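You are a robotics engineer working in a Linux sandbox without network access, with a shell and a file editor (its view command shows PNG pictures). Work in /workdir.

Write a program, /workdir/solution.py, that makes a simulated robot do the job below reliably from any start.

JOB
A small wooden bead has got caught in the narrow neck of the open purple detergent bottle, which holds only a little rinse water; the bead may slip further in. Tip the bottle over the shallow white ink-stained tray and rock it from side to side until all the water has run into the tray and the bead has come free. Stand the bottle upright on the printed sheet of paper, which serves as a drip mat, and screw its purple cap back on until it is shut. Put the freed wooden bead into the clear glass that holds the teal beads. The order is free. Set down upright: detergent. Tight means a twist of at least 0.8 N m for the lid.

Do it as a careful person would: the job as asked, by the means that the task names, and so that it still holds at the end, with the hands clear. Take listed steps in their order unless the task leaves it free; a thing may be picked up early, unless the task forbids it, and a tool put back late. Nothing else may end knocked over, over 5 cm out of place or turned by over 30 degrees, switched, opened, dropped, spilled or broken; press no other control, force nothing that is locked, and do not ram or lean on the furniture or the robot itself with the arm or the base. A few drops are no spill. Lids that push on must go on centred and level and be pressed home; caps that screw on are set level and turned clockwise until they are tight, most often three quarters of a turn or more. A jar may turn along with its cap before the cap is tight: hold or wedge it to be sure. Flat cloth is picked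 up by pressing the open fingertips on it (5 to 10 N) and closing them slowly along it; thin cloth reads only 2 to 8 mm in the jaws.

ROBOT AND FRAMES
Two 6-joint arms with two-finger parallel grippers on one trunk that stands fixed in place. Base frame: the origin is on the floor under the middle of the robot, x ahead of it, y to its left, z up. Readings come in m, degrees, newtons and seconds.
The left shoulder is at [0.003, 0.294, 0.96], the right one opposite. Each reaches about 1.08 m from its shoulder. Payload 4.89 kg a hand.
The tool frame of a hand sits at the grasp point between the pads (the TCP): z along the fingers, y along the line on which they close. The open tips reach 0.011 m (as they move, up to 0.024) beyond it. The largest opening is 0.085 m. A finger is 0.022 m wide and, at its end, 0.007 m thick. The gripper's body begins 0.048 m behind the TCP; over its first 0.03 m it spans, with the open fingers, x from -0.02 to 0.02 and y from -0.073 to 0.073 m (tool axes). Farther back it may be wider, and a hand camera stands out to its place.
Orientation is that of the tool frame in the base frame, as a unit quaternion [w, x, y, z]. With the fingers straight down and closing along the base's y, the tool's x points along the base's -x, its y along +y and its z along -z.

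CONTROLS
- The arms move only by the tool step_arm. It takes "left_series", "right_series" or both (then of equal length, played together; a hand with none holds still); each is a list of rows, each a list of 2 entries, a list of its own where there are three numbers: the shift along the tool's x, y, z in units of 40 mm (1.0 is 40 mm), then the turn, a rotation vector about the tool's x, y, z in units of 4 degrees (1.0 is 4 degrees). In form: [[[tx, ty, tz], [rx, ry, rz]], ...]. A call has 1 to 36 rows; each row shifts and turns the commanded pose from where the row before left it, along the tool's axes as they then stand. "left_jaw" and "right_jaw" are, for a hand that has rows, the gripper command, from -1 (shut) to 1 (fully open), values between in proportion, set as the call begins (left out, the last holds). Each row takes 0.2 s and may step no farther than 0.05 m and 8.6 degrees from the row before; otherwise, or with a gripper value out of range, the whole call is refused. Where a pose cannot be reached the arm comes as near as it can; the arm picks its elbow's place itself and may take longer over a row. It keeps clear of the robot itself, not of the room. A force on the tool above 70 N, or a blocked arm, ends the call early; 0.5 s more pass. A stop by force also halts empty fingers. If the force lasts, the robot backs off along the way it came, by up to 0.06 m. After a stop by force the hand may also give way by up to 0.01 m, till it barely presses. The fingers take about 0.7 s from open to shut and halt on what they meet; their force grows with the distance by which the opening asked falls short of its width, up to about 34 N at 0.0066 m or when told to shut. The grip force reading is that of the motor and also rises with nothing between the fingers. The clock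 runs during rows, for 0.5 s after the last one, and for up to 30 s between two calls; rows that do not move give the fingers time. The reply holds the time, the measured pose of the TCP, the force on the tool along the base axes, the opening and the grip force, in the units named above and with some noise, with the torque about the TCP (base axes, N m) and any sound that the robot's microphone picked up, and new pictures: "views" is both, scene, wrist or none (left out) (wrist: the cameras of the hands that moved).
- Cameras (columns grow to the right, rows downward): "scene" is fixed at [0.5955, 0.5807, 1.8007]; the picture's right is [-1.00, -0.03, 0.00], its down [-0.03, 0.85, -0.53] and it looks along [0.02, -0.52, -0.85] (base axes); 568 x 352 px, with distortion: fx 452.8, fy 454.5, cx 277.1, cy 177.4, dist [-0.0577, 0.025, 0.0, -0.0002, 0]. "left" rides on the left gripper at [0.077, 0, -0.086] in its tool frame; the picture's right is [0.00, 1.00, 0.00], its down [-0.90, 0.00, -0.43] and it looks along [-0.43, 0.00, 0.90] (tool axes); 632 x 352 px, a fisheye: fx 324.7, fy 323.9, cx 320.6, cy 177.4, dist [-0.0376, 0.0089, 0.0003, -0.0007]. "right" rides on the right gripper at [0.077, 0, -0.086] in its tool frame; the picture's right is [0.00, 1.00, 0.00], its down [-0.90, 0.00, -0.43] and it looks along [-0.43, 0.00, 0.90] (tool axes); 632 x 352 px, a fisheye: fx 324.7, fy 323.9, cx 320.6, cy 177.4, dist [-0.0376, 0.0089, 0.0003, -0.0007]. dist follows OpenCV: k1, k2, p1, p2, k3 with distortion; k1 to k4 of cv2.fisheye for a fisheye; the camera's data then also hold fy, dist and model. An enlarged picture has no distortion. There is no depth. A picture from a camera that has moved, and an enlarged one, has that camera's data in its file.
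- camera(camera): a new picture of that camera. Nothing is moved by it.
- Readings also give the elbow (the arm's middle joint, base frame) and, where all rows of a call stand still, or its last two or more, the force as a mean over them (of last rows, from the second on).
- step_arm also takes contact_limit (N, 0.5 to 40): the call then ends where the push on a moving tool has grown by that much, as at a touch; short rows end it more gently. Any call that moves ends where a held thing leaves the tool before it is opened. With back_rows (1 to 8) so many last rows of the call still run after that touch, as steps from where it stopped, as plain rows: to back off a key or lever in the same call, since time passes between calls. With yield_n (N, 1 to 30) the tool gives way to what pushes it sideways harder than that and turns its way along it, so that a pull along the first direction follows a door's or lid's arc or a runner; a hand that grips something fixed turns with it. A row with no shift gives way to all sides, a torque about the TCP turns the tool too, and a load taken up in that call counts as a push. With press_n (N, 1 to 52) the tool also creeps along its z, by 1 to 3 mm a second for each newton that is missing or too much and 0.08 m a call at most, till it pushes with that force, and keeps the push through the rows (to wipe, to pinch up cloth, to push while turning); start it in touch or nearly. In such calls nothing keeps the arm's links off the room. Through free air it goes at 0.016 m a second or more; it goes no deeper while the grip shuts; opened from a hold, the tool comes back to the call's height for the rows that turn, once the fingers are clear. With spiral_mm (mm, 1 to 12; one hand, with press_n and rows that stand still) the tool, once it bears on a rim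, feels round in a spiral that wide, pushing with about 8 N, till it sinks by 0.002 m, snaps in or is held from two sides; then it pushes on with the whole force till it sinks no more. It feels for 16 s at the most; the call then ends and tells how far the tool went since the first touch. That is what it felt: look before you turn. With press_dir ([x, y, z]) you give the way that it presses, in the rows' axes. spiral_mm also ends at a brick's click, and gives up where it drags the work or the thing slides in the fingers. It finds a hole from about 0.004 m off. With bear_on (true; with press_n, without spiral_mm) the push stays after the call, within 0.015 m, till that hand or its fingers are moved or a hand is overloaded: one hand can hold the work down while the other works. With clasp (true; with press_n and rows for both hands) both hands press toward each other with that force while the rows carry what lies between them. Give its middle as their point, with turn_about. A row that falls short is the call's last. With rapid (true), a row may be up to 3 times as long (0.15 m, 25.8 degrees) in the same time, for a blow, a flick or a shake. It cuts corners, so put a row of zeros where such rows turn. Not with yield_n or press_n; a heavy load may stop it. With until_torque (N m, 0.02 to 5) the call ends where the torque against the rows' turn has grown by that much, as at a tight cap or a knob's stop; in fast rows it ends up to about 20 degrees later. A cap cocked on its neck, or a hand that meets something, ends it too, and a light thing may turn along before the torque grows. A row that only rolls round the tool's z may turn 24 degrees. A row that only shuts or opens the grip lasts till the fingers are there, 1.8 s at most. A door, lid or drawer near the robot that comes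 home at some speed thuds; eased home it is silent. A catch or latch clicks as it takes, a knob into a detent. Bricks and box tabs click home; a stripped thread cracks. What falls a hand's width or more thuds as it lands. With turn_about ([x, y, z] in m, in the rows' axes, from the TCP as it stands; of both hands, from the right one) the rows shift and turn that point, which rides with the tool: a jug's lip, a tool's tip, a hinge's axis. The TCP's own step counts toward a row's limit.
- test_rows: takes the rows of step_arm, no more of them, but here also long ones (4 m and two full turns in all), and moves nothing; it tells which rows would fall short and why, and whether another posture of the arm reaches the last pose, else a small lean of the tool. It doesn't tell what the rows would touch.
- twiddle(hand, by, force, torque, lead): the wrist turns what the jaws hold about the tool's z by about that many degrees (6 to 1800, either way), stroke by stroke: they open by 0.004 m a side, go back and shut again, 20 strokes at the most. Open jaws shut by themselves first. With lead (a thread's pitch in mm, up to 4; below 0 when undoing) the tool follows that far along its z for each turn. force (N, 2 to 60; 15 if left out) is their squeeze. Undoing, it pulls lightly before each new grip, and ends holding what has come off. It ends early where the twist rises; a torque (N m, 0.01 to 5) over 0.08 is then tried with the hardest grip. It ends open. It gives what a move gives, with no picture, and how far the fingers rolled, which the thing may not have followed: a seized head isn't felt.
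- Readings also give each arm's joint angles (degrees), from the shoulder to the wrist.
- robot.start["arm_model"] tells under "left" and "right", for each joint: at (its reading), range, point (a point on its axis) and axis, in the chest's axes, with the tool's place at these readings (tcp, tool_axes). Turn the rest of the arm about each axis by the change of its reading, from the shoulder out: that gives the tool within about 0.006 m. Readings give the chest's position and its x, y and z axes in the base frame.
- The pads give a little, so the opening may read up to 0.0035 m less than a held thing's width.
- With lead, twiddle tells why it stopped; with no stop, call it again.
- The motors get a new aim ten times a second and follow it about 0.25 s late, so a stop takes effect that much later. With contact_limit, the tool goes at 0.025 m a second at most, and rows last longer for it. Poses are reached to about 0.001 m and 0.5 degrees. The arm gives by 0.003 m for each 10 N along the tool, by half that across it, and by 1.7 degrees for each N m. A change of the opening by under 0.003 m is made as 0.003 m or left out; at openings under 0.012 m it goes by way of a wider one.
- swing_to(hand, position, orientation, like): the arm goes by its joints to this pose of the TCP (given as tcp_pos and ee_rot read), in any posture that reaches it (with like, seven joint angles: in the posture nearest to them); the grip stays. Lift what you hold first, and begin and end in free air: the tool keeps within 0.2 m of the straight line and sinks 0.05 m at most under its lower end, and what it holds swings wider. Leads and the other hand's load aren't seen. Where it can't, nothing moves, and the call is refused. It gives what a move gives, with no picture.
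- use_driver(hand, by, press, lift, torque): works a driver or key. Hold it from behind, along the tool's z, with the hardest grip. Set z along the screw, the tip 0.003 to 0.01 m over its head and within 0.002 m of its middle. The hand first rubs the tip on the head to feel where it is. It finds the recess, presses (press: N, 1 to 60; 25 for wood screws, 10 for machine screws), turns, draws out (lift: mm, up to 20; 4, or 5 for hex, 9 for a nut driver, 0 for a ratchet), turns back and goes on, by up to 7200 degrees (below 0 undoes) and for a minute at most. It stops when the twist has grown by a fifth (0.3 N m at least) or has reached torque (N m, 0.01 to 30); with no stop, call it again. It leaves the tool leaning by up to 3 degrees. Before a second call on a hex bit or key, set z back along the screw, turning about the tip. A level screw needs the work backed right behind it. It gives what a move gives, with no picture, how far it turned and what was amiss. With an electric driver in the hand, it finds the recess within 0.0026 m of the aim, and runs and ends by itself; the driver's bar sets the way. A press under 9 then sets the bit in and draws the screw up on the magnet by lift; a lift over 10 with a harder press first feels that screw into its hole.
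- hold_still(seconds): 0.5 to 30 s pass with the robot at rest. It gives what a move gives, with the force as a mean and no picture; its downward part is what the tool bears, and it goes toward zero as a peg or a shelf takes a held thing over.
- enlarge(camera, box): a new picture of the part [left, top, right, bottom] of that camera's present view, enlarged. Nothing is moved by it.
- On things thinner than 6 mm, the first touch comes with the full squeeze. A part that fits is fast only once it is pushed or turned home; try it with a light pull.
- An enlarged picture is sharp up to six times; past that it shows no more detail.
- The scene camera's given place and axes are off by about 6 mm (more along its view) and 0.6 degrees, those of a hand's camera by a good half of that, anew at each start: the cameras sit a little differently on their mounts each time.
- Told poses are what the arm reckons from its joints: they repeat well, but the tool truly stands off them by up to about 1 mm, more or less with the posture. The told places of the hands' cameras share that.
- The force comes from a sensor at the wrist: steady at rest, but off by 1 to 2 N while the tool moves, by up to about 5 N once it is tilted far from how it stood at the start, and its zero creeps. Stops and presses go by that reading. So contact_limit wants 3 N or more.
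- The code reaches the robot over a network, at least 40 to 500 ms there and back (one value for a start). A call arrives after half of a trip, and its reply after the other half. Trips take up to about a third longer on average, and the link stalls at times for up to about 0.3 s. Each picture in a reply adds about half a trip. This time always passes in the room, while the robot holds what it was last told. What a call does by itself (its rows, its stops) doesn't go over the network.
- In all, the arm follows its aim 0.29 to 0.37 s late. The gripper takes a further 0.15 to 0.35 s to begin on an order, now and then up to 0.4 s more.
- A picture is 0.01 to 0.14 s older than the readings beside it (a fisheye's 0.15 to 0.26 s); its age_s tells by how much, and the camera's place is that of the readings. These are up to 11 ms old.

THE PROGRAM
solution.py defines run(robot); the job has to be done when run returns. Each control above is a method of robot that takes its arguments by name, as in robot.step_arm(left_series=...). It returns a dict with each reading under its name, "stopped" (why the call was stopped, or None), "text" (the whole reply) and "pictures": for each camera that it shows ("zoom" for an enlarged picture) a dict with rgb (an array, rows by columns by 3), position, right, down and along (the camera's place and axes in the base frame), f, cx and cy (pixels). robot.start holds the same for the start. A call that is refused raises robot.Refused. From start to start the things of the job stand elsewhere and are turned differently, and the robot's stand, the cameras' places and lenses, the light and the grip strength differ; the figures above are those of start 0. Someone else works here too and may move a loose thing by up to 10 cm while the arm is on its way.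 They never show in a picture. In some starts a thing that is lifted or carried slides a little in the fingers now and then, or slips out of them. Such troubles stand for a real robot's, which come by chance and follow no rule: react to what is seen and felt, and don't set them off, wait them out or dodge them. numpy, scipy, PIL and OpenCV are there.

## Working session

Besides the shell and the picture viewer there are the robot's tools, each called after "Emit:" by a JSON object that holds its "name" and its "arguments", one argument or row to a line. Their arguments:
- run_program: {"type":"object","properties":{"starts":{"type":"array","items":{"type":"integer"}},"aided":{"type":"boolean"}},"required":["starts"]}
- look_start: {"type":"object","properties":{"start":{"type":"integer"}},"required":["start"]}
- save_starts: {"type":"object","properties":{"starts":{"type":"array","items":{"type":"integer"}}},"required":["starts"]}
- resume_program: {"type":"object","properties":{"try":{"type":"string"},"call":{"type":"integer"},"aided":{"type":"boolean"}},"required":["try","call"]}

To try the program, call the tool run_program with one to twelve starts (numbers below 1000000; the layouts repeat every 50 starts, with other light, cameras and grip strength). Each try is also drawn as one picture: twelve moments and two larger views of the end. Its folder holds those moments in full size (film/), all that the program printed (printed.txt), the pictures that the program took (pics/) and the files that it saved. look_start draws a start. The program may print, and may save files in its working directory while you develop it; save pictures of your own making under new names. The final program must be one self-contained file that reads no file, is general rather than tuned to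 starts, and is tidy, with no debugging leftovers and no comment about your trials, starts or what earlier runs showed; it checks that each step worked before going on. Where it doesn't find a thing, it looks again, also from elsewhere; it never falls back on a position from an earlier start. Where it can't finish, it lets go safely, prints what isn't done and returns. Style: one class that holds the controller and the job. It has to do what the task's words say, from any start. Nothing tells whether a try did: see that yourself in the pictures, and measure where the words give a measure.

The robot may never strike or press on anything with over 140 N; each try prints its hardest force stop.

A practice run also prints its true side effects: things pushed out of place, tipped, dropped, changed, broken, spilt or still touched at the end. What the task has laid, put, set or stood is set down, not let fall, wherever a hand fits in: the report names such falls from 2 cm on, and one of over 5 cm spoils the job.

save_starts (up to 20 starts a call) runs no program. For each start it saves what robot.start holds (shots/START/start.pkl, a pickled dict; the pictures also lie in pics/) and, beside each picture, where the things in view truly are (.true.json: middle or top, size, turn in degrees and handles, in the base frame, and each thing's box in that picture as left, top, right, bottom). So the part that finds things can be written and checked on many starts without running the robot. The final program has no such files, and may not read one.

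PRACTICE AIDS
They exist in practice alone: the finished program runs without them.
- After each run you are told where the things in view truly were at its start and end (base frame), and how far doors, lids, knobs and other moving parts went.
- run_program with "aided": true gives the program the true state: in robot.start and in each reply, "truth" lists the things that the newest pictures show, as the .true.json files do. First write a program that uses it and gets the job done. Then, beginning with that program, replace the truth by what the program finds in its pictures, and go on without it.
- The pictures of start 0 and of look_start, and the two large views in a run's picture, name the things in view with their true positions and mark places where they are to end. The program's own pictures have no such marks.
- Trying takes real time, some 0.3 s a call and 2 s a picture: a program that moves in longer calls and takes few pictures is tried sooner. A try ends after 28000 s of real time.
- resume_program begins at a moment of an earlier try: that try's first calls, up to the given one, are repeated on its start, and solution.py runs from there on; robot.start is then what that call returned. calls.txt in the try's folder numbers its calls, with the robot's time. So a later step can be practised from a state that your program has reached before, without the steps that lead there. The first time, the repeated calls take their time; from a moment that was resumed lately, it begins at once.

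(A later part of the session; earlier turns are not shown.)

```bash
cd /workdir && ls src dev && wc -l src/*.py
```

```text
dev:
aided_full.py
cache.pkl
cache.py
common.py
data.py
dbg.py
e1.py
e10.py
e11.py
e2.py
e3.py
e4.py
e5.py
e6.py
e7.py
e8.py
e9.py
ev1.py
ev10.py
ev11.py
ev12.py
ev13.py
ev14.py
ev15.py
ev16.py
ev2.py
ev3.py
ev4.py
ev5.py
ev6.py
ev7.py
ev8.py
ev9.py
fake.py
fitmodel.py
fitmodel2.py
furn.py
lib.py
lk.py
model.pkl
prof.py
s1.py
src_aided_backup
t1.py
t2.py
t3.py
tri.py
v1.py
v2.py
v3.py
v4.py
v5.py
v6.py
v7.py
v8.py
v9.py
vis.py
x1.py

src:
a_geometry.py
b_vision.py
c_control.py
dev.sh
e_job.py
final.sh
z_dev.py
  232 src/a_geometry.py
  208 src/b_vision.py
  328 src/c_control.py
  493 src/e_job.py
  110 src/z_dev.py
 1371 total
```

```bash
cd /workdir && cat src/a_geometry.py src/b_vision.py
```

```text
"""Empty the detergent bottle into the tray, cap it, stand it on the paper, and put the bead into the glass.

The right hand holds the bottle by its handle. The left hand turns the bottle by its neck where the handle
faces away, screws the cap on and moves the bead. Poses are 4 x 4 matrices; lengths are m, angles degrees.
"""
import contextlib

import cv2
import numpy as np
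from scipy import ndimage, optimize
from scipy.spatial.transform import Rotation

# ---------------------------------------------------------------- sizes of the things

DESK_Z = 0.74
RIM_Z, RIM_R, SPOUT_Z = 0.25, 0.025, 0.283      # the bottle's rim, and the height at which its neck ends
HANDLE_X, HANDLE_Z, HANDLE_WIDTH = 0.064, 0.157, 0.024
NECK_WIDTH = 0.052
CAP_R, CAP_H, CAP_GRIP_Z, CAP_SHUT_Z = 0.029, 0.04, 0.032, 0.247
TRAY_HALF, TRAY_CORNER, TRAY_H, TRAY_FLOOR = (0.07, 0.05), 0.02, 0.016, 0.004
GLASS_R, GLASS_H, GLASS_FILL = 0.04, 0.092, 0.018
PAPER_HALF = (0.14, 0.108)
BEAD_R = 0.009
OPEN = 0.085

# Blocks with rounded upright edges in each thing's own frame: x0, x1, y0, y1, z0, z1, corner radius.
# The desk's frame lies at its front left corner, x along the front edge; the bottle's x points to its handle.
BLOCKS = {
    'desk': [(0, 1.6, 0, 0.8, -0.1, 0, 0)],
    'furniture': [(0.395, 1.25, 0.397, 0.8, 0, 0.14, 0),        # monitor riser
                  (0.58, 1.25, 0.435, 0.8, 0, 0.16, 0),         # monitor foot
                  (0.305, 1.4, 0.513, 0.8, 0, 1.0, 0),          # monitor
                  (0.08, 0.295, 0.455, 0.8, 0, 0.1, 0),         # box
                  (1.08, 1.6, 0.2, 0.8, 0, 0.8, 0),             # lamp
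                  (0.7, 1.6, -1.3, -0.5, -0.7, 0.25, 0)],       # chair
    'robot': [(-0.16, 0.16, -0.58, 0.58, 0, 0.8, 0), (-0.14, -0.05, -0.04, 0.04, 0.8, 2.0, 0)],
    'bottle': [(-0.083, 0.083, -0.046, 0.046, 0, 0.115, 0.03), (-0.083, 0.03, -0.046, 0.046, 0, 0.225, 0.03),
               (0, 0.08, -0.013, 0.013, 0, 0.22, 0.01), (-0.03, 0.03, -0.03, 0.03, 0, 0.292, 0.03)],
    'cap': [(-CAP_R, CAP_R, -CAP_R, CAP_R, 0, CAP_H, CAP_R)],
    'tray': [(-TRAY_HALF[0], TRAY_HALF[0], -TRAY_HALF[1], TRAY_HALF[1], 0, TRAY_H, TRAY_CORNER)],
    'glass': [(-GLASS_R, GLASS_R, -GLASS_R, GLASS_R, 0, GLASS_H, GLASS_R)],
}

# ---------------------------------------------------------------- poses


def shifted(x=0.0, y=0.0, z=0.0):
    offset = np.stack(np.broadcast_arrays(x, y, z), -1)
    pose = np.tile(np.eye(4), offset.shape[:-1] + (1, 1))
    pose[..., :3, 3] = offset
    return pose


def turned(axis, degrees):
    angle = np.radians(degrees)
    i, j = {'x': (1, 2), 'y': (2, 0), 'z': (0, 1)}[axis]
    pose = np.tile(np.eye(4), np.shape(angle) + (1, 1))
    pose[..., i, i] = pose[..., j, j] = np.cos(angle)
    pose[..., j, i], pose[..., i, j] = np.sin(angle), -np.sin(angle)
    return pose


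def standing(x, y, yaw=0.0, lift=0.0):
    """Pose of a thing that stands on the desk, or hangs upright above it."""
    return shifted(x, y, DESK_Z + lift) @ turned('z', yaw)


def pointing(heading, pitch):
    """Tool orientation: the fingers point along heading, pitched down, with the camera above or beyond them."""
    return turned('z', heading) @ turned('y', np.add(pitch, 90)) @ turned('z', 180)


def apply(pose, points):
    return np.asarray(points, float) @ np.swapaxes(pose[..., :3, :3], -1, -2) + pose[..., None, :3, 3]


def place(pose):
    return pose[..., :3, 3]


def yaw_of(pose):
    return np.degrees(np.arctan2(pose[..., 1, 0], pose[..., 0, 0]))


def wrapped(degrees):
    return (degrees + 180) % 360 - 180


def unit(vector):
    return vector / np.linalg.norm(vector, axis=-1, keepdims=True)


def grid(*axes):
    """All combinations of the given values, as one flat array for each axis."""
    return [values.ravel() for values in np.meshgrid(*axes, indexing='ij')]


def between(first, last, share):
    """Poses on the straight way from first to last."""
    share = np.asarray(share)[..., None]
    turn = Rotation.from_matrix(first[:3, :3].T @ last[:3, :3]).as_rotvec()
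    poses = shifted(*(place(first) + share * (place(last) - place(first))).T)
    poses[..., :3, :3] = first[:3, :3] @ Rotation.from_rotvec(share * turn).as_matrix()
    return poses


def steps_of(path):
    """Shift (m) and rotation vector (degrees) from each pose to the next, in the axes of the former."""
    steps = np.linalg.inv(path[:-1]) @ path[1:]
    return place(steps), Rotation.from_matrix(steps[:, :3, :3]).as_rotvec(degrees=True)


def oval(x0, x1, half_y, z, power=2.0, count=24):
    """Points on a level superellipse."""
    angle = np.linspace(0, 2 * np.pi, count, endpoint=False)
    x, y = (np.sign(wave) * np.abs(wave) ** (2 / power) for wave in (np.cos(angle), np.sin(angle)))
    return np.stack([(x0 + x1) / 2 + x * (x1 - x0) / 2, y * half_y, np.full(count, z)], 1)


def circle(radius, z, count=24):
    return oval(-radius, radius, radius, z, count=count)


def beside(blocks, points):
    """Signed level distance from each point to each block."""
    x0, x1, y0, y1, _, _, corner = np.transpose(blocks)
    x = np.abs(points[..., 0, None] - (x0 + x1) / 2) - (x1 - x0) / 2 + corner
    y = np.abs(points[..., 1, None] - (y0 + y1) / 2) - (y1 - y0) / 2 + corner
    return np.hypot(np.maximum(x, 0), np.maximum(y, 0)) + np.minimum(np.maximum(x, y), 0) - corner


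def distance_to(blocks, points):
    """Signed distance from each point to the nearest of some blocks."""
    z0, z1 = np.transpose(blocks)[4:6]
    side, z = beside(blocks, points), np.abs(points[..., 2, None] - (z0 + z1) / 2) - (z1 - z0) / 2
    return (np.hypot(np.maximum(side, 0), np.maximum(z, 0)) + np.minimum(np.maximum(side, z), 0)).min(-1)


def lift_over(blocks, centres, radii):
    """How far each ball has to rise to lie on top of the blocks below it."""
    square = radii[:, None] ** 2 - np.maximum(beside(blocks, centres), 0) ** 2
    lift = np.transpose(blocks)[5] + np.sqrt(np.maximum(square, 0)) - centres[..., 2, None]
    return np.where(square > 0, lift, -np.inf).max(-1)


# Points on the skin of the things that are carried.
SKINS = {
    'bottle': np.concatenate(
        [oval(-0.083, 0.083, 0.046, z, 3.5, 16) for z in (0, 0.05, 0.1)]
        + [oval(-0.083, 0.03, 0.046, z, 3.5, 12) for z in (0.145, 0.19)]
        + [circle(0.035, 0.224, 8), circle(0.028, 0.255, 8), circle(0.028, SPOUT_Z, 12), [(0.078, 0, 0.21)]]),
    'cap': circle(CAP_R, 0, 8),
    'bead': np.zeros((1, 3)),
}

# ---------------------------------------------------------------- the arms (the left mirrors the right)

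OTHER = {'left': 'right', 'right': 'left'}
MIRROR = {'left': np.diag([1.0, -1, 1, 1]), 'right': np.eye(4)}
SHOULDER = np.array([0.06, -0.42, 0.96])
UPPER_ARM, FOREARM, WRIST_SIDE, WRIST_OUT, TOOL_LENGTH = 0.425, 0.392, 0.134, 0.1, 0.242
JOINT_LOW = np.array([-168, -93, 9, -65, -160, -174.5])
JOINT_HIGH = np.array([168, 110, 163, 272, 160, 174.5])
WRIST_SIGN = {'left': 1, 'right': -1}       # the right wrist works folded up, which keeps it off the desk
CAMERA = np.array([[0, -0.9026, -0.4305, 0.077], [1, 0, 0, 0], [0, -0.4305, 0.9026, -0.086], [0, 0, 0, 1]])

# Balls (x, y, z, radius) that cover the links, in the frames of the upper arm, forearm, wrist and tool.
LINK_BALLS = [np.array(balls) for balls in (
    [(0, 0, 0, 0.08)] + [(0, 0.138, z, 0.072) for z in np.linspace(0, UPPER_ARM, 6)],
    [(0, 0.03, 0, 0.07)] + [(0, 0.007, z, 0.052) for z in np.linspace(0.07, FOREARM, 6)],
    [(0, -0.15, 0, 0.052), (0, -0.07, 0, 0.047), (-0.018, 0, 0, 0.052), (0.04, 0, 0, 0.047)],
    [(0, 0, -0.26, 0.052), (0, 0, -0.21, 0.048), (0, 0, -0.165, 0.046), (0, 0, -0.12, 0.044),
     (0.075, -0.016, -0.095, 0.028), (0.075, 0.016, -0.095, 0.028), (-0.04, 0, -0.09, 0.028)])]
LONG_LINKS, BEFORE_HAND, BEFORE_FINGERS = 14, 20, 25        # counts of balls from the shoulder on


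def link_frames(hand, joints):
    """Frames of the upper arm, forearm, wrist and tool."""
    q = np.moveaxis(joints, -1, 0)
    upper = shifted(*SHOULDER) @ turned('z', q[0]) @ turned('y', q[1])
    fore = upper @ shifted(z=UPPER_ARM) @ turned('y', q[2])
    wrist = fore @ shifted(0, WRIST_SIDE, FOREARM) @ turned('y', -q[3])
    tool = wrist @ shifted(WRIST_OUT) @ turned('x', -q[4] - 90) @ turned('z', q[5] + 180) @ shifted(z=TOOL_LENGTH)
    return [MIRROR[hand] @ frame for frame in (upper, fore, wrist, tool @ MIRROR[hand])]


def joints_for(hand, pose):
    """Joint angles that put the tool at pose; NaN where it is out of reach."""
    pose = MIRROR[hand] @ pose @ MIRROR[hand]
    tool_x, tool_z = pose[..., :3, 0], pose[..., :3, 2]
    wrist = place(pose) - TOOL_LENGTH * tool_z - SHOULDER
    with np.errstate(invalid='ignore', divide='ignore'):
        q1 = np.arctan2(wrist[..., 1], wrist[..., 0]) - np.arcsin(WRIST_SIDE / np.hypot(wrist[..., 0], wrist[..., 1]))
        ahead = np.stack([np.cos(q1), np.sin(q1), 0 * q1], -1)
        aside = np.cross([0, 0, 1], ahead)
        q5 = WRIST_SIGN[hand] * np.arccos(np.clip((tool_z * aside).sum(-1), -1, 1))
        out = np.cross(tool_z, aside) / np.sin(q5)[..., None]
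        joint = wrist - WRIST_OUT * out
        reach, height = (joint * ahead).sum(-1), joint[..., 2]
        q3 = np.arccos((reach ** 2 + height ** 2 - UPPER_ARM ** 2 - FOREARM ** 2) / (2 * UPPER_ARM * FOREARM))
        q2 = np.arctan2(reach, height) - np.arctan2(FOREARM * np.sin(q3), UPPER_ARM + FOREARM * np.cos(q3))
        q4 = (q2 + q3 - np.arctan2(-out[..., 2], (out * ahead).sum(-1)) + 1.3) % (2 * np.pi) - 1.3
        q6 = np.arctan2(-(np.cross(out, tool_x) * tool_z).sum(-1), -(out * tool_x).sum(-1))
    return np.degrees(np.stack([q1, q2, q3, q4, q5, q6], -1))


def allowed(joints, spare=4):
    """Whether the joints stay by spare degrees within their ranges and away from a stretched wrist."""
    return ((joints > JOINT_LOW + spare) & (joints < JOINT_HIGH - spare)).all(-1) & (np.abs(joints[..., 4]) > 15 + spare)


def finger_balls(opening):
    side = [(0, opening / 2 + 0.003, 0.006, 0.013), (0, opening / 2 + 0.012, -0.022, 0.018),
            (0, 0.042 + 0.12 * opening, -0.055, 0.024)]
    return np.concatenate([side, np.multiply(side, (1, -1, 1, 1)), [(0, 0, -0.08, 0.038)]])


def arm_balls(hand, joints, opening):
    """Centres and radii of the balls that cover an arm, from the shoulder to the fingers."""
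    frames = link_frames(hand, joints)
    groups = list(zip(frames, LINK_BALLS)) + [(frames[3], finger_balls(opening))]
    return (np.concatenate([apply(frame, balls[:, :3]) for frame, balls in groups], -2),
            np.concatenate([balls[:, 3] for _, balls in groups]))


def gaps(centres, radii, other_centres, other_radii):
    """For each ball, the gap to the nearest of the other balls."""
    square = ((centres ** 2).sum(-1)[..., None] + (other_centres ** 2).sum(-1)[..., None, :]
              - 2 * centres @ np.swapaxes(other_centres, -1, -2))
    return (np.sqrt(np.maximum(square, 0)) - other_radii).min(-1) - radii


# ---------------------------------------------------------------- pictures


def lens(picture, angle):
    """How far from the middle of a fisheye picture a ray shows, in focal lengths."""
    return angle * np.polyval([*picture['dist'][::-1], 1], angle ** 2)


def rays_through(picture, rows, columns):
    x, y = (columns - picture['cx']) / picture['f'], (rows - picture['cy']) / picture['fy']
    aside, angles = np.hypot(x, y) + 1e-9, np.linspace(0, 1.6, 400)
    angle = np.interp(aside, lens(picture, angles), angles)
    return np.stack([x * np.sin(angle) / aside, y * np.sin(angle) / aside, np.cos(angle)], -1) @ picture['axes']


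def tone_at(picture, tone, points):
    """One of a picture's tones where the points show in it; NaN outside the picture."""
    x, y, z = np.moveaxis((points - picture['position']) @ picture['axes'].T, -1, 0)
    aside = np.hypot(x, y) + 1e-9
    scale = lens(picture, np.minimum(np.arctan2(aside, z), 1.6)) / aside
    pixels = [picture['cy'] + picture['fy'] * y * scale, picture['cx'] + picture['f'] * x * scale]
    return ndimage.map_coordinates(picture[tone], pixels, order=1, cval=np.nan)


def prepared(picture):
    """Adds to a picture its tones (logarithms of colour ratios) and the rays along the outline of what is purple."""
    picture = dict(picture, axes=np.array([picture[key] for key in ('right', 'down', 'along')]))
    smooth = cv2.GaussianBlur(picture['rgb'].astype(np.float32), (0, 0), 0.8)
    red, green, blue = np.moveaxis(np.log(smooth + 6), -1, 0)
    light, warm, pink = np.log(smooth.mean(-1) + 6), red - blue, (red + blue) / 2 - green
    purple = ndimage.binary_opening((pink > 0.25) & (blue - green > 0.4) & (blue > 3.4))
    other = ((light > 4.3) & (pink < 0.12)) | ((warm > 0.4) & (red > 3.8))
    unclear = ndimage.binary_dilation(purple | (light < 3.9), iterations=2)
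    outline = np.nonzero(ndimage.binary_dilation(purple) & ~ndimage.binary_erosion(purple, border_value=1))
    tan = np.maximum(warm, np.percentile(warm[light >= np.percentile(light, 70)], 30) + 0.12)
    return dict(picture, light=light, red=red, teal=green - red, tan=tan, purple=purple.astype(np.float32) - other,
                warm=np.where(unclear, np.nan, warm), pink=np.where(unclear, np.nan, pink),
                rays=rays_through(picture, *outline), sharp=ndimage.binary_dilation(other, iterations=3)[outline])


# ---------------------------------------------------------------- things told by the contrast along their edges

LEVERS = {'desk': 0.6, 'paper': 0.12, 'tray': 0.06}      # a turn of 1 radian moves their edges about so far


def rim_of(half, corner, z, count):
    """Points round a rounded rectangle, and the outward direction at each."""
    toward = oval(-half[0], half[0], half[1], 0, 2.0, count)
    toward /= np.abs(toward[:, :2] / half).max(1, keepdims=True)
    core = np.clip(toward, [corner - half[0], corner - half[1], 0], [half[0] - corner, half[1] - corner, 0])
    outward = unit(toward - core)
    return core + corner * outward + (0, 0, z), outward


def contrasts(name, gap):
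    """Pairs of points on a thing: (tone, full contrast, points that have more of it, points that have less)."""
    if name == 'fingers':
        corners = np.array([(-0.011, 0, -0.024), (-0.011, 0, 0.0105), (0.011, 0, 0.0105), (0.011, 0.0065, 0.0105),
                            (0.011, 0.0065, 0.003)]) + (0, OPEN / 2, 0)
        edge = np.concatenate([np.linspace(a, b, 8)[1:-1] for a, b in zip(corners, corners[1:])])
        outward = gap / 3 * np.repeat([(-0.7, -0.7, 0), (0, -0.8, 0.6), (0.5, 0, 0.8), (0.4, 0.9, 0)], 6, 0)
        return [('red', 0.8, (edge + outward) * side, (edge - outward) * side) for side in ((1, 1, 1), (1, -1, 1))]
    if name == 'desk':
        edge = np.array([(x, 0, 0) for x in np.linspace(0.05, 0.9, 24)] + [(0, y, 0) for y in np.linspace(0.05, 0.5, 24)])
        inward = np.repeat([(0, gap, 0), (gap, 0, 0)], 24, 0)
        return [('light', 0.5, edge + inward, edge - inward)]
    if name == 'tray':
        edge, outward = rim_of(TRAY_HALF, TRAY_CORNER, TRAY_H, 28)
        pairs = [('warm', 0.06, edge - (0.001 + gap) * outward, edge + gap * outward)]
        rim = edge - 0.002 * outward
        return pairs + [('light', 0.1, rim, rim + side * outward) for side in (-0.004, 0.004) if gap < 0.005]
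    if name == 'paper':
        edge, outward = rim_of(PAPER_HALF, 0.005, 0, 48)
        return [('pink', 0.02, edge - (gap + 0.003) * outward, edge + (gap + 0.003) * outward)]
    if name == 'glass':
        rim = circle(GLASS_R - 0.001, GLASS_H)
        return [('teal', 0.2, circle(0.019, 0.014), circle(0.036 + gap, 0.014)),
                *[('light', 0.2, circle(GLASS_R - 0.001 + side, GLASS_H), rim) for side in (-0.005, 0.005)]]
    inner, outer = circle(max(BEAD_R - 0.0005 - gap, 0.002), 0, 16), circle(BEAD_R + 0.0005 + gap, 0, 16)
    return [('tan', 0.2, inner, outer), ('warm', 0.3, inner, outer)]


def contrast_scores(name, pictures, poses, gap):
    """For each picture and pose, from -1 to 1, how well the thing's contrasts show."""
    scores = [[np.nan_to_num(np.tanh((tone_at(picture, tone, apply(poses, more))
                                      - tone_at(picture, tone, apply(poses, less))) / full)).mean(-1)
               for picture in pictures] for tone, full, more, less in contrasts(name, gap)]
    return np.min(scores, 0) if name == 'fingers' else np.mean(scores, 0)


def match(name, pictures, poses, step):
    """The pose at which a thing's contrasts show best, and its score; the search starts from poses a step apart."""
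    thirds = np.array([-1, 0, 1]) / 3
    x, y, z, yaw = grid(thirds, thirds, thirds if name == 'fingers' else [0],
                        np.degrees(thirds / LEVERS[name]) if name in LEVERS else [0])
    while True:
        scores = contrast_scores(name, pictures, poses, max(step, 0.0015)).sum(0)
        poses = poses[np.argsort(-scores)[:int(step * 20000)]]
        if step < 0.001:
            return poses[0], contrast_scores(name, pictures, poses[0], 0.003).max()
        poses = (poses[:, None] @ shifted(x * step, y * step, z * step) @ turned('z', yaw * step)).reshape(-1, 4, 4)
        step /= 3


# ---------------------------------------------------------------- purple things, told by their outline

# Level sections of the bottle (z, x0, x1, half width, power of the superellipse), and its handle's middle line.
BOTTLE_SECTIONS = np.array([(0, -0.08, 0.081, 0.045, 2.8), (0.191, -0.08, 0.081, 0.045, 3),
                            (0.207, -0.063, 0.05, 0.039, 2.7), (0.212, -0.053, 0.033, 0.036, 2.7),
                            (0.226, -0.0335, 0.0335, 0.0345, 2.5), (0.237, -0.026, 0.026, 0.0265, 2)])
HANDLE_LINE = np.array([(0.0675, 0, 0.105), (0.0665, 0, 0.192), (0.0585, 0, 0.2035), (0.03, 0, 0.213)])
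HEIGHTS = {'bottle': RIM_Z, 'cap': CAP_H}
INSIDES = {'bottle': np.concatenate([oval(-0.075, 0.015, 0.038, z, count=6) for z in (0.11, 0.15, 0.19)] + [
    [(x, 0, z) for x in (-0.075, 0.075) for z in (0.004, 0.05, 0.1)], HANDLE_LINE, circle(0.025, 0.225, 4)]),
    'cap': np.concatenate([circle(CAP_R - 0.006, z, 8) for z in (0.006, CAP_H - 0.006)])}


def depth(name, points):
    """About how far points lie outside the visible skin of the bottle or the cap; negative inside."""
    x, y, z = np.moveaxis(points, -1, 0)
    ends = np.maximum(-z, z - HEIGHTS[name])
    if name == 'cap':
        side = np.hypot(x, y) - CAP_R
        return np.maximum(np.maximum(side, ends), 0.707 * (side + z - CAP_H + 0.004))
    x0, x1, half, power = (np.interp(z, BOTTLE_SECTIONS[:, 0], column) for column in BOTTLE_SECTIONS.T[1:])
    off = x - (x0 + x1) / 2
    side = np.hypot(off, y) * (1 - (np.abs(2 * off / (x1 - x0)) ** power + np.abs(y / half) ** power + 1e-12) ** (-1 / power))
    notch = np.minimum(x - 0.0225, np.minimum(z - 0.1115, 0.21 - z))
    result = np.maximum(np.maximum(side, ends), notch)
    for start, way in zip(HANDLE_LINE, np.diff(HANDLE_LINE, axis=0)):
        share = np.clip((points - start) @ way / (way @ way), 0, 1)
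        result = np.minimum(result, np.linalg.norm(points - start - share[..., None] * way, axis=-1) - 0.011)
    return result


def passing(name, pose, eyes, rays):
    """In a thing's frame: where each ray comes nearest to it or goes deepest, and where it first meets it."""
    eyes, rays = apply(np.linalg.inv(pose), eyes), rays @ pose[:3, :3]
    each = np.arange(len(rays))
    middle = eyes + rays * (((0, 0, HEIGHTS[name] / 2) - eyes) * rays).sum(1, keepdims=True)
    points = middle[:, None] + rays[:, None] * np.linspace(-1, 1, 41)[:, None] * (HEIGHTS[name] / 2 + 0.025)
    depths = depth(name, points)
    first = points[each, (depths <= np.maximum(depths.min(1, keepdims=True), 0)).argmax(1)]
    points = points[each, depths.argmin(1), None] + rays[:, None] * np.linspace(-0.005, 0.005, 11)[:, None]
    return points[each, depth(name, points).argmin(1)], first


def outline_near(name, pose, pictures, others, reach, count):
    """Eyes, rays and sharpness of the purple outline within reach of a thing, without that of the other things."""
    parts = []
    for picture in pictures:
        rays, sharp = picture['rays'], picture['sharp']
        eyes = np.broadcast_to(picture['position'], rays.shape)
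        ahead = rays @ (place(pose @ shifted(z=HEIGHTS[name] / 2)) - picture['position']) > 0
        keep = ahead & (depth(name, passing(name, pose, eyes, rays)[0]) < reach)
        for other, other_pose in others.items():
            keep &= depth(other, passing(other, other_pose, eyes, rays)[0]) > 0.005
        chosen = np.flatnonzero(keep)[::keep.sum() // count | 1]
        parts.append((eyes[chosen], rays[chosen], sharp[chosen]))
    return [np.concatenate(part) for part in zip(*parts)]


def fit_outline(name, pose, pivot, freedom, outline, widths=(0.016, 0.008, 0.004, 0.002)):
    """Moves a thing from pose till it fits an outline; tells its new pose and the share of the rays that agree.

    freedom is how far it may shift along and turn about the axes of pivot, a pose in its own frame. A ray that
    borders on something dark, on the label or on the mouth only has to hit the thing; the others graze it.
    """
    eyes, rays, sharp = outline
    freedom, moved = np.concatenate([freedom[:3], np.radians(freedom[3:])]) + 1e-6, np.zeros(6)
    for width in np.repeat(widths, 3):
        points, first = passing(name, pose, eyes, rays)
        mouth = (np.hypot(*first.T[:2]) < 0.0235) & (first[:, 2] > 0.24)
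        label = (np.abs(first - (0, 0, 0.046)) < (0.072, 1, 0.042)).all(1) & (name == 'bottle')
        miss = depth(name, points)
        counts = (sharp & ~mouth & ~label) | (miss > 0)
        slope = depth(name, points[:, None] + 0.002 * np.eye(3)) - depth(name, points[:, None] - 0.002 * np.eye(3))
        along = rays @ pose[:3, :3]
        normal = unit(slope - along * (slope * along).sum(1, keepdims=True) + 1e-9) @ pivot[:3, :3]
        change = np.concatenate([normal, np.cross(apply(np.linalg.inv(pivot), points), normal)], 1)
        weighted = change.T * counts / (1 + (miss / width) ** 2) ** 2 / (4 * width) ** 2
        step = np.linalg.solve(weighted @ change + np.diag(freedom ** -2), weighted @ miss - moved / freedom ** 2)
        move = shifted(*step[:3])
        move[:3, :3] = Rotation.from_rotvec(step[3:]).as_matrix()
        pose, moved = pose @ pivot @ move @ np.linalg.inv(pivot), moved + step
    return pose, (np.abs(miss[counts]) < 0.003).sum() / max(counts.sum(), 30)


def purple_scores(name, pictures, poses, others):
    """For each picture and pose, from -1 to 1, how purple the thing's place is; 0 where another explains it."""
    scores = np.array([np.nan_to_num(tone_at(picture, 'purple', apply(poses, INSIDES[name]))).mean(-1)
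                       for picture in pictures])
    for picture, row in zip(pictures, scores):
        for other, other_pose in others.items():
            rays = unit(place(poses[row > 0] @ shifted(z=HEIGHTS[name] / 2)) - picture['position'])
            eyes = np.broadcast_to(picture['position'], rays.shape)
            row[row > 0] *= depth(other, passing(other, other_pose, eyes, rays)[0]) > 0.005
    return scores


def fit_purple(name, pictures, guesses, others, pivot, freedom):
    """The pose of the bottle or the cap that fits best, starting from some guesses, and its score."""
    outline = outline_near(name, guesses[0], pictures, others, 0.04, 200)
    pose, _ = max((fit_outline(name, guess, pivot, freedom, outline) for guess in guesses), key=lambda fit: fit[1])
    outline = outline_near(name, pose, pictures, others, 0.025, 400)
    return fit_outline(name, pose, pivot, freedom, outline, (0.004, 0.002))
```

```bash
cd /workdir && cat src/c_control.py
```

```text
# ---------------------------------------------------------------- the controller and the job

STILL = [[0, 0, 0], [0, 0, 0]]
STANDOFF = 0.09
CARRY_LIFT = 0.02
BEAD_OPENING, FINGER_REACH = 0.034, 0.0228
HANDLE_GRIP = shifted(HANDLE_X, 0, HANDLE_Z) @ pointing(180, 5)     # the tool in the bottle's frame
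SURVEY = {'left': shifted(0.44, 0.12, 1.25) @ pointing(45, 52),
          'right': shifted(0.55, -0.35, 1.17) @ pointing(28, 28)}
PARK = {'left': shifted(0.42, 0.36, 1.15) @ pointing(180, 90), 'right': SURVEY['right']}
CAP_GRIPS = shifted(z=CAP_GRIP_Z) @ pointing(np.arange(0, 360, 15), 90)
ABOVE_NECK = shifted(z=SPOUT_Z + 0.06) @ pointing(0, 90)
WOUND_BACK, TIGHT = 165, 1.0        # the last joint's angle at which screwing begins, and the twist (N m) that ends it
FAR = shifted(z=10)
BEAD_ROLL, POUR_ROLL, ROCK_SWING = 112, 167, 8
ROLLS = np.linspace(0, POUR_ROLL, 31)

# For each thing: the step of the search over the desk, the turns that are tried, and the score that shows it is there.
SEARCHES = {'bottle': (0.02, np.arange(0, 360, 45), 0.42), 'cap': (0.01, [0], 0.5),
            'tray': (0.01, np.arange(0, 180, 10), 0.38), 'paper': (0.018, np.arange(0, 180, 9), 0.45),
            'glass': (0.006, [0], 0.5), 'bead': (0.005, [0], 0.6)}
NEARBY, ANYWHERE = 0.13, 1.3
# How far a thing may shift along and turn about x, y, z: of the thing as it stands, and of the tool that holds it.
ON_DESK = (0.05, 0.05, 0, 0, 0, 30)
IN_HAND = {'bottle': (0.008, 0.001, 0.008, 8, 8, 4), 'cap': (0.006, 0.0005, 0.003, 1, 3, 0)}


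class Job:
    def __init__(self, robot):
        self.robot = robot
        self.now = robot.start
        self.at = {'robot': np.eye(4)}                  # where the things that stand were last seen
        self.held = {'left': None, 'right': None}       # name of the held thing, and the tool's pose in its frame
        self.mounts = dict.fromkeys(OTHER, (0.5, place(CAMERA) @ CAMERA[:3, :3]))       # score, offset from the TCP
        self.capped = False
        self.random = np.random.default_rng(0)

    # ------------------------------------------------------------ readings and moves

    def call(self, control, **arguments):
        try:
            reply = getattr(self.robot, control)(**arguments)
        except self.robot.Refused as refusal:
            raise RuntimeError(f'{control} was refused ({refusal})') from refusal
        if 'left_tcp_pos' in reply:
            self.now = reply
        return reply

    def tool(self, hand):
        pose = shifted(*self.now[hand + '_tcp_pos'])
        pose[:3, :3] = Rotation.from_quat(np.roll(self.now[hand + '_ee_rot'], -1)).as_matrix()
        return pose

    def joints(self, hand):
        return np.delete(self.now[hand + '_joint angles'], 2)

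    def opening(self, hand):
        return self.now[hand + '_grip_width']

    def holds(self, hand):
        return self.opening(hand) > 0.01

    def held_pose(self, hand):
        return self.tool(hand) @ np.linalg.inv(self.held[hand][1])

    def pose_of(self, name):
        """Where a thing is, be it held or standing; None if that is not known."""
        for hand, held in self.held.items():
            if held and held[0] == name:
                return self.held_pose(hand)
        if name == 'cap' and self.capped:
            return self.pose_of('bottle') @ shifted(z=CAP_SHUT_Z)
        return self.at.get(name)

    def play(self, hand, rows, **options):
        """Runs rows; tells why they were stopped, or None."""
        return self.call('step_arm', **{hand + '_series': rows}, **options)['stopped']

    def set_jaws(self, hand, opening):
        self.play(hand, [STILL] * 5, **{hand + '_jaw': 2 * opening / OPEN - 1})

    def follow(self, hand, path, pace=1.0, **options):
        """Runs along a path of tool poses, easing in and out; tells why it was stopped, or None."""
        path = np.concatenate([[self.tool(hand)], path])
        shifts, turns = steps_of(path)
        effort = np.maximum(np.linalg.norm(shifts, axis=1) / 0.04, np.linalg.norm(turns, axis=1) / 7.5) / pace
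        done = np.concatenate([[0], np.cumsum(effort + 1e-9)])
        calls = int(np.ceil(1.5 * done[-1] / 34))
        time = np.linspace(0, 1, max(2, int(np.ceil(1.5 * done[-1] / calls))) + 1)[1:]
        for part in range(calls):
            index = np.interp((part + time ** 2 * (3 - 2 * time)) / calls * done[-1], done, np.arange(len(done)))
            whole = np.minimum(index.astype(int), len(path) - 2)
            aims = [between(path[i], path[i + 1], share) for i, share in zip(whole, index - whole)]
            shifts, turns = steps_of(np.array([self.tool(hand), *aims]))
            rows = [[(shift / 0.04).tolist(), (turn / 4).tolist()] for shift, turn in zip(shifts, turns)]
            stopped = self.play(hand, rows + [STILL], **options)
            if stopped:
                return stopped
            if np.linalg.norm(place(self.tool(hand)) - place(aims[-1])) > 0.012:
                return 'fell short'
        return None

    def move(self, hand, path, pace=1.0, **options):
        stopped = self.follow(hand, path, pace, **options)
        if stopped:
            raise RuntimeError(f'the {hand} arm was stopped ({stopped})')

    def touch_down(self, hand, depth, force=4.0):
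        """Lowers the hand slowly by depth at most; tells whether it met something."""
        rows = [[(self.tool(hand)[2, :3] * -0.002 / 0.04).tolist(), [0, 0, 0]]] * min(36, int(np.ceil(depth / 0.002)))
        return bool(self.play(hand, rows, contact_limit=force))

    # ------------------------------------------------------------ planning

    def room_around(self, hand, centres, radii, ignore=(), things=None, other=None):
        """Gap from each ball to the things, and to the other arm in the postures given (else as it stands)."""
        room = np.ones(centres.shape[:-1])
        for name, pose in {**self.at, **(things or {})}.items():
            if name in BLOCKS and name not in ignore:
                room = np.minimum(room, distance_to(BLOCKS[name], apply(np.linalg.inv(pose), centres)) - radii)
        other = self.joints(OTHER[hand])[None] if other is None else other
        if len(other):
            held = self.held[OTHER[hand]]
            far, far_radii = self.body(OTHER[hand], other, OPEN, held if held and held[0] not in ignore else None)
            room = np.minimum(room, gaps(centres, radii, far.reshape(-1, 3), np.tile(far_radii, len(other))))
        return room

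    @staticmethod
    def body(hand, joints, opening, held):
        centres, radii = arm_balls(hand, joints, opening)
        if held:
            skin = apply(link_frames(hand, joints)[3] @ np.linalg.inv(held[1]), SKINS[held[0]])
            centres, radii = np.concatenate([centres, skin], -2), np.concatenate([radii, np.zeros(skin.shape[-2])])
        return centres, radii

    def room(self, hand, poses, touch=(), opening=None, held=None, spare=4, **world):
        """The clearance of an arm at each tool pose, -1 out of reach. The fingers may meet the things in touch."""
        joints = joints_for(hand, poses)
        able = allowed(joints, spare)
        result = np.full(able.shape, -1.0)
        if able.any():
            held = self.held[hand] if held is None else held
            centres, radii = self.body(hand, joints[able], self.opening(hand) if opening is None else opening, held)
            own = (held[0],) if held else ()
            load = BEFORE_FINGERS + len(finger_balls(0))
            parts = [(slice(BEFORE_FINGERS), own), (slice(BEFORE_FINGERS, load), (*own, *touch)),
                     (slice(load, None), (*own, *touch, 'desk'))]
            rooms = [self.room_around(hand, centres[:, part], radii[part], ignore, **world) for part, ignore in parts]
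            rooms.append(0.015 + gaps(centres[:, BEFORE_HAND:], radii[BEFORE_HAND:],
                                      centres[:, :LONG_LINKS], radii[:LONG_LINKS]))
            result[able] = np.concatenate(rooms, 1).min(1)
        return result

    def room_along(self, hand, path, spare, **terms):
        joints = joints_for(hand, path)
        if not allowed(joints, spare).all() or np.abs(np.diff(joints, axis=0)).max() > 30:
            return np.full(len(path), -1.0)
        return self.room(hand, path, spare=spare, **terms)

    def route(self, hand, start, goal, poses_of, bend, margin=0.03, tries=150, **terms):
        """A clear path between two states: the straight one, else the shortest of some curved ones, else None."""
        ends = self.room(hand, poses_of(np.array([start, goal])), spare=0, **terms) - 0.003
        t = np.linspace(0, 1, 48)[:, None]
        needed = np.minimum(margin, np.minimum(ends[0] + 0.2 * t ** 2, ends[1] + 0.2 * (1 - t) ** 2))[:, 0]
        found = []
        for count in range(tries if ends[0] > -0.03 and ends[1] > 0 else 0):
            first, second = (bend() * min(1.0, count / 40) for _ in range(2))
            path = poses_of(start + t * (goal - start) + 3 * t * (1 - t) * ((1 - t) * first + t * second))
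            if (self.room_along(hand, path, 0, **terms) >= needed).all():
                found.append(path)
                if count == 0 or len(found) == 4:
                    break
        return min(found, key=lambda path: np.linalg.norm(steps_of(path)[0], axis=1).sum(), default=None)

    def free_route(self, hand, goal):
        return self.route(hand, joints_for(hand, self.tool(hand)), joints_for(hand, goal),
                          lambda joints: link_frames(hand, joints)[3],
                          lambda: self.random.normal((0, -25, 0, 0, 0, 0), (20, 20, 25, 25, 20, 30)), tries=300)

    def carry_route(self, hand, grip, start, goal, **terms):
        """A path that takes the upright bottle from one pose to another, as low as it can."""
        first = np.array([*place(start), yaw_of(start)])
        last = np.array([*place(goal), first[3] + wrapped(yaw_of(goal) - first[3])])
        return self.route(hand, first, last, lambda s: shifted(*s.T[:3]) @ turned('z', s.T[3]) @ grip,
                          lambda: self.random.uniform((-0.2, -0.2, 0, -40), (0.1, 0.2, 0.25, 40)),
                          margin=0.02, tries=80, held=('bottle', grip), **terms)

    def go_to_any(self, hand, poses, cost=0.0):
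        """Goes through free air to the cheapest of the poses that has a clear way; tells which."""
        travel = np.abs(joints_for(hand, poses) - self.joints(hand)) @ (1, 1, 1, 0.6, 0.6, 0.3)
        for index in np.argsort(cost + travel / 100)[:8]:
            path = self.free_route(hand, poses[index])
            if path is not None:
                self.move(hand, path, 0.6 if self.held[hand] else 1.0)
                return index
        raise RuntimeError(f'the {hand} arm has no clear way')

    def park(self, hand):
        self.go_to_any(hand, PARK[hand][None])

    def approach_room(self, hand, grips, name, opening=OPEN, standoff=STANDOFF, **world):
        """Clearance for coming straight at each grip."""
        stations = [grips @ shifted(z=-standoff * share) for share in (0, 0.5, 1)]
        room = np.min([self.room(hand, poses, (name, 'desk'), opening, (), **world) for poses in stations], 0)
        return np.where(np.abs(joints_for(hand, stations[0]) - joints_for(hand, stations[2])).max(-1) < 60, room, -1)

    def bottle_spots(self):
        """Poses in which the bottle stands free on the desk with its handle in the right hand's reach."""
        along, depth, yaw = grid(np.arange(0.16, 1.0, 0.04), np.arange(0.08, 0.34, 0.04), np.arange(150, 290, 15))
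        spots = standing(*place(self.at['desk'] @ shifted(along, depth)).T[:2], yaw)
        spots = spots[allowed(joints_for('right', spots @ HANDLE_GRIP))]
        skin = apply(spots, SKINS['bottle'])
        inside = apply(np.linalg.inv(self.at['desk']), skin)[..., 1].min(1)
        room = np.min([inside, self.room_around('right', skin, 0, ('bottle', 'desk'), other=()).min(1),
                       self.approach_room('right', spots @ HANDLE_GRIP, 'bottle', other=(), things={'bottle': FAR})], 0)
        return spots[room > 0.025], room[room > 0.025]

    # ------------------------------------------------------------ looking

    def look(self, *hands):
        """New pictures from the hands' cameras, whose places are checked against the open fingers that they show."""
        pictures = []
        for hand in hands:
            picture = prepared(self.call('camera', camera=hand)['pictures'][hand])
            if self.opening(hand) > OPEN - 0.001:
                guesses = self.tool(hand) @ shifted(*grid(*[np.linspace(-0.009, 0.009, 7)] * 3))
                fingers, score = match('fingers', [picture], guesses, 0.003)
                if score > self.mounts[hand][0]:
                    self.mounts[hand] = score, picture['axes'] @ (picture['position'] - place(fingers))
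            pictures.append(dict(picture, position=place(self.tool(hand)) + self.mounts[hand][1] @ picture['axes']))
        return pictures

    def other_purple(self, name):
        return {other: self.pose_of(other) for other in HEIGHTS if other != name and self.pose_of(other) is not None}

    def inside(self, name, poses):
        """Whether poses lie over the inside of the tray or the glass."""
        return beside(BLOCKS[name], place(np.linalg.inv(self.at[name]) @ poses))[..., 0] < 0

    def sighting(self, name, pictures, reach):
        """The pose on the desk, within reach of a thing's last place, at which it shows best; and its score."""
        step, turns, _ = SEARCHES[name]
        offsets = step * np.arange(-np.ceil(reach / step), np.ceil(reach / step) + 1)
        x, y, _ = place(self.at.get(name, self.at['desk']))
        poses = standing(*grid(x + offsets, y + offsets))
        on_desk = place(np.linalg.inv(self.at['desk']) @ poses)[:, :2]
        poses = poses[((on_desk > 0.03) & (on_desk < (1.15, 0.45))).all(1)]
        if not len(poses):
            return None, 0
        if name == 'bead':
            poses[:, 2, 3] += BEAD_R + TRAY_FLOOR * self.inside('tray', poses) + GLASS_FILL * self.inside('glass', poses)
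        poses = poses @ turned('z', turns)[:, None]
        if name not in HEIGHTS:
            return match(name, pictures, poses.reshape(-1, 4, 4), step)
        others = self.other_purple(name)
        scores = np.array([purple_scores(name, pictures, alike, others).sum(0) for alike in poses])
        guesses = poses[np.arange(len(turns)), scores.argmax(1)][np.argsort(-scores.max(1))]
        if name == 'bottle' and name in self.at:
            guesses = [*guesses, self.at[name]]
        return fit_purple(name, pictures, guesses, others, np.eye(4), ON_DESK) if scores.max() > 0.3 else (None, 0)

    def locate(self, name, pictures, reach=NEARBY):
        """Notes where a thing stands; tells whether the pictures show it."""
        pose, score = self.sighting(name, pictures, reach)
        if score > SEARCHES[name][2]:
            self.at[name] = pose
        return score > SEARCHES[name][2]

    def has_moved(self, name, pictures):
        """Whether a thing clearly shows at another place than before, which is then noted."""
        pose, score = self.sighting(name, pictures, NEARBY)
        moved = (score > SEARCHES[name][2] and np.linalg.norm(place(pose) - place(self.at[name])) > 0.015
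                 and (name in HEIGHTS or score > self.sighting(name, pictures, 0.001)[1] + 0.1))
        if moved:
            self.at[name] = pose
        return moved

    def look_round(self, pictures):
        """Keeps up with the small things on the desk, which the arms have to go round."""
        for name in ('tray', 'glass', 'cap'):
            if name in self.at:
                self.has_moved(name, pictures)

    def check_grip(self, hand, pictures, stands=False):
        """Notes how the held thing lies in the fingers now."""
        name, grip = self.held[hand]
        pose = self.held_pose(hand)
        if stands:
            pose = standing(*place(pose)[:2], yaw_of(pose))
        pose, score = fit_purple(name, pictures, [pose], self.other_purple(name),
                                 *((np.eye(4), ON_DESK) if stands else (grip, IN_HAND[name])))
        if score > SEARCHES[name][2]:
            self.held[hand] = name, np.linalg.inv(pose) @ self.tool(hand)

    def view(self, name, target, distance, pitch, other=None, then=None, away=False):
        """Puts the left camera where it sees target, clear of the right arm's postures; with away, somewhere new."""
        heading, steep, roll, far = grid(np.arange(0, 360, 30), (45, 60, 75, 88), (0, 90, 180, 270), (1.0, 1.25))
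        eyes = shifted(*target) @ pointing(heading, steep) @ shifted(z=-distance * far) @ turned('z', roll)
        poses = eyes @ turned('x', -10) @ np.linalg.inv(CAMERA)
        sight = target + (place(eyes) - target)[:, None] * np.linspace(0.15, 1, 9)[:, None]
        free = self.room_around('left', sight, 0, (name, 'desk'), other=other if then is None else then).min(1)
        cost = 100 * np.maximum(0.07 - free, 0) + np.abs(steep - pitch) / 15 + 4 * (far - 1)
        if away:
            near = np.linalg.norm(place(eyes) - place(self.tool('left') @ CAMERA), axis=1) < 0.4 * distance
            cost += 10 * near + self.random.uniform(0, 2, len(cost))
        clear = np.minimum(self.room('left', poses), self.room('left', poses, other=other)) > 0.045
        if not clear.any():
            raise RuntimeError(f'no view of the {name}')
        self.go_to_any('left', poses[clear], cost[clear])

    def search(self, name, distance, pitch, **postures):
        """Gets a good view of a thing with the left camera, trying other sides and the whole desk if need be."""
        misses = 0 if name in self.at else 2
        for _ in range(10):
            if misses < 2:
                target, far = place(self.at[name] @ shifted(z=HEIGHTS.get(name, 0) / 2)), distance
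            else:
                target, far = place(self.at['desk'] @ shifted(0.8 - 0.3 * ((misses - 2) % 3), 0.2)), max(distance, 0.45)
            self.view(name, target, far, pitch, away=misses > 0, **postures)
            pictures = self.look('left')
            if not self.locate(name, pictures, ANYWHERE if misses else NEARBY):
                misses += 1
            elif misses > 1 or np.linalg.norm((place(self.at[name]) - target)[:2]) > 0.08:
                misses = 0
            else:
                return pictures
        raise RuntimeError(f'the {name} is nowhere to be seen')
```

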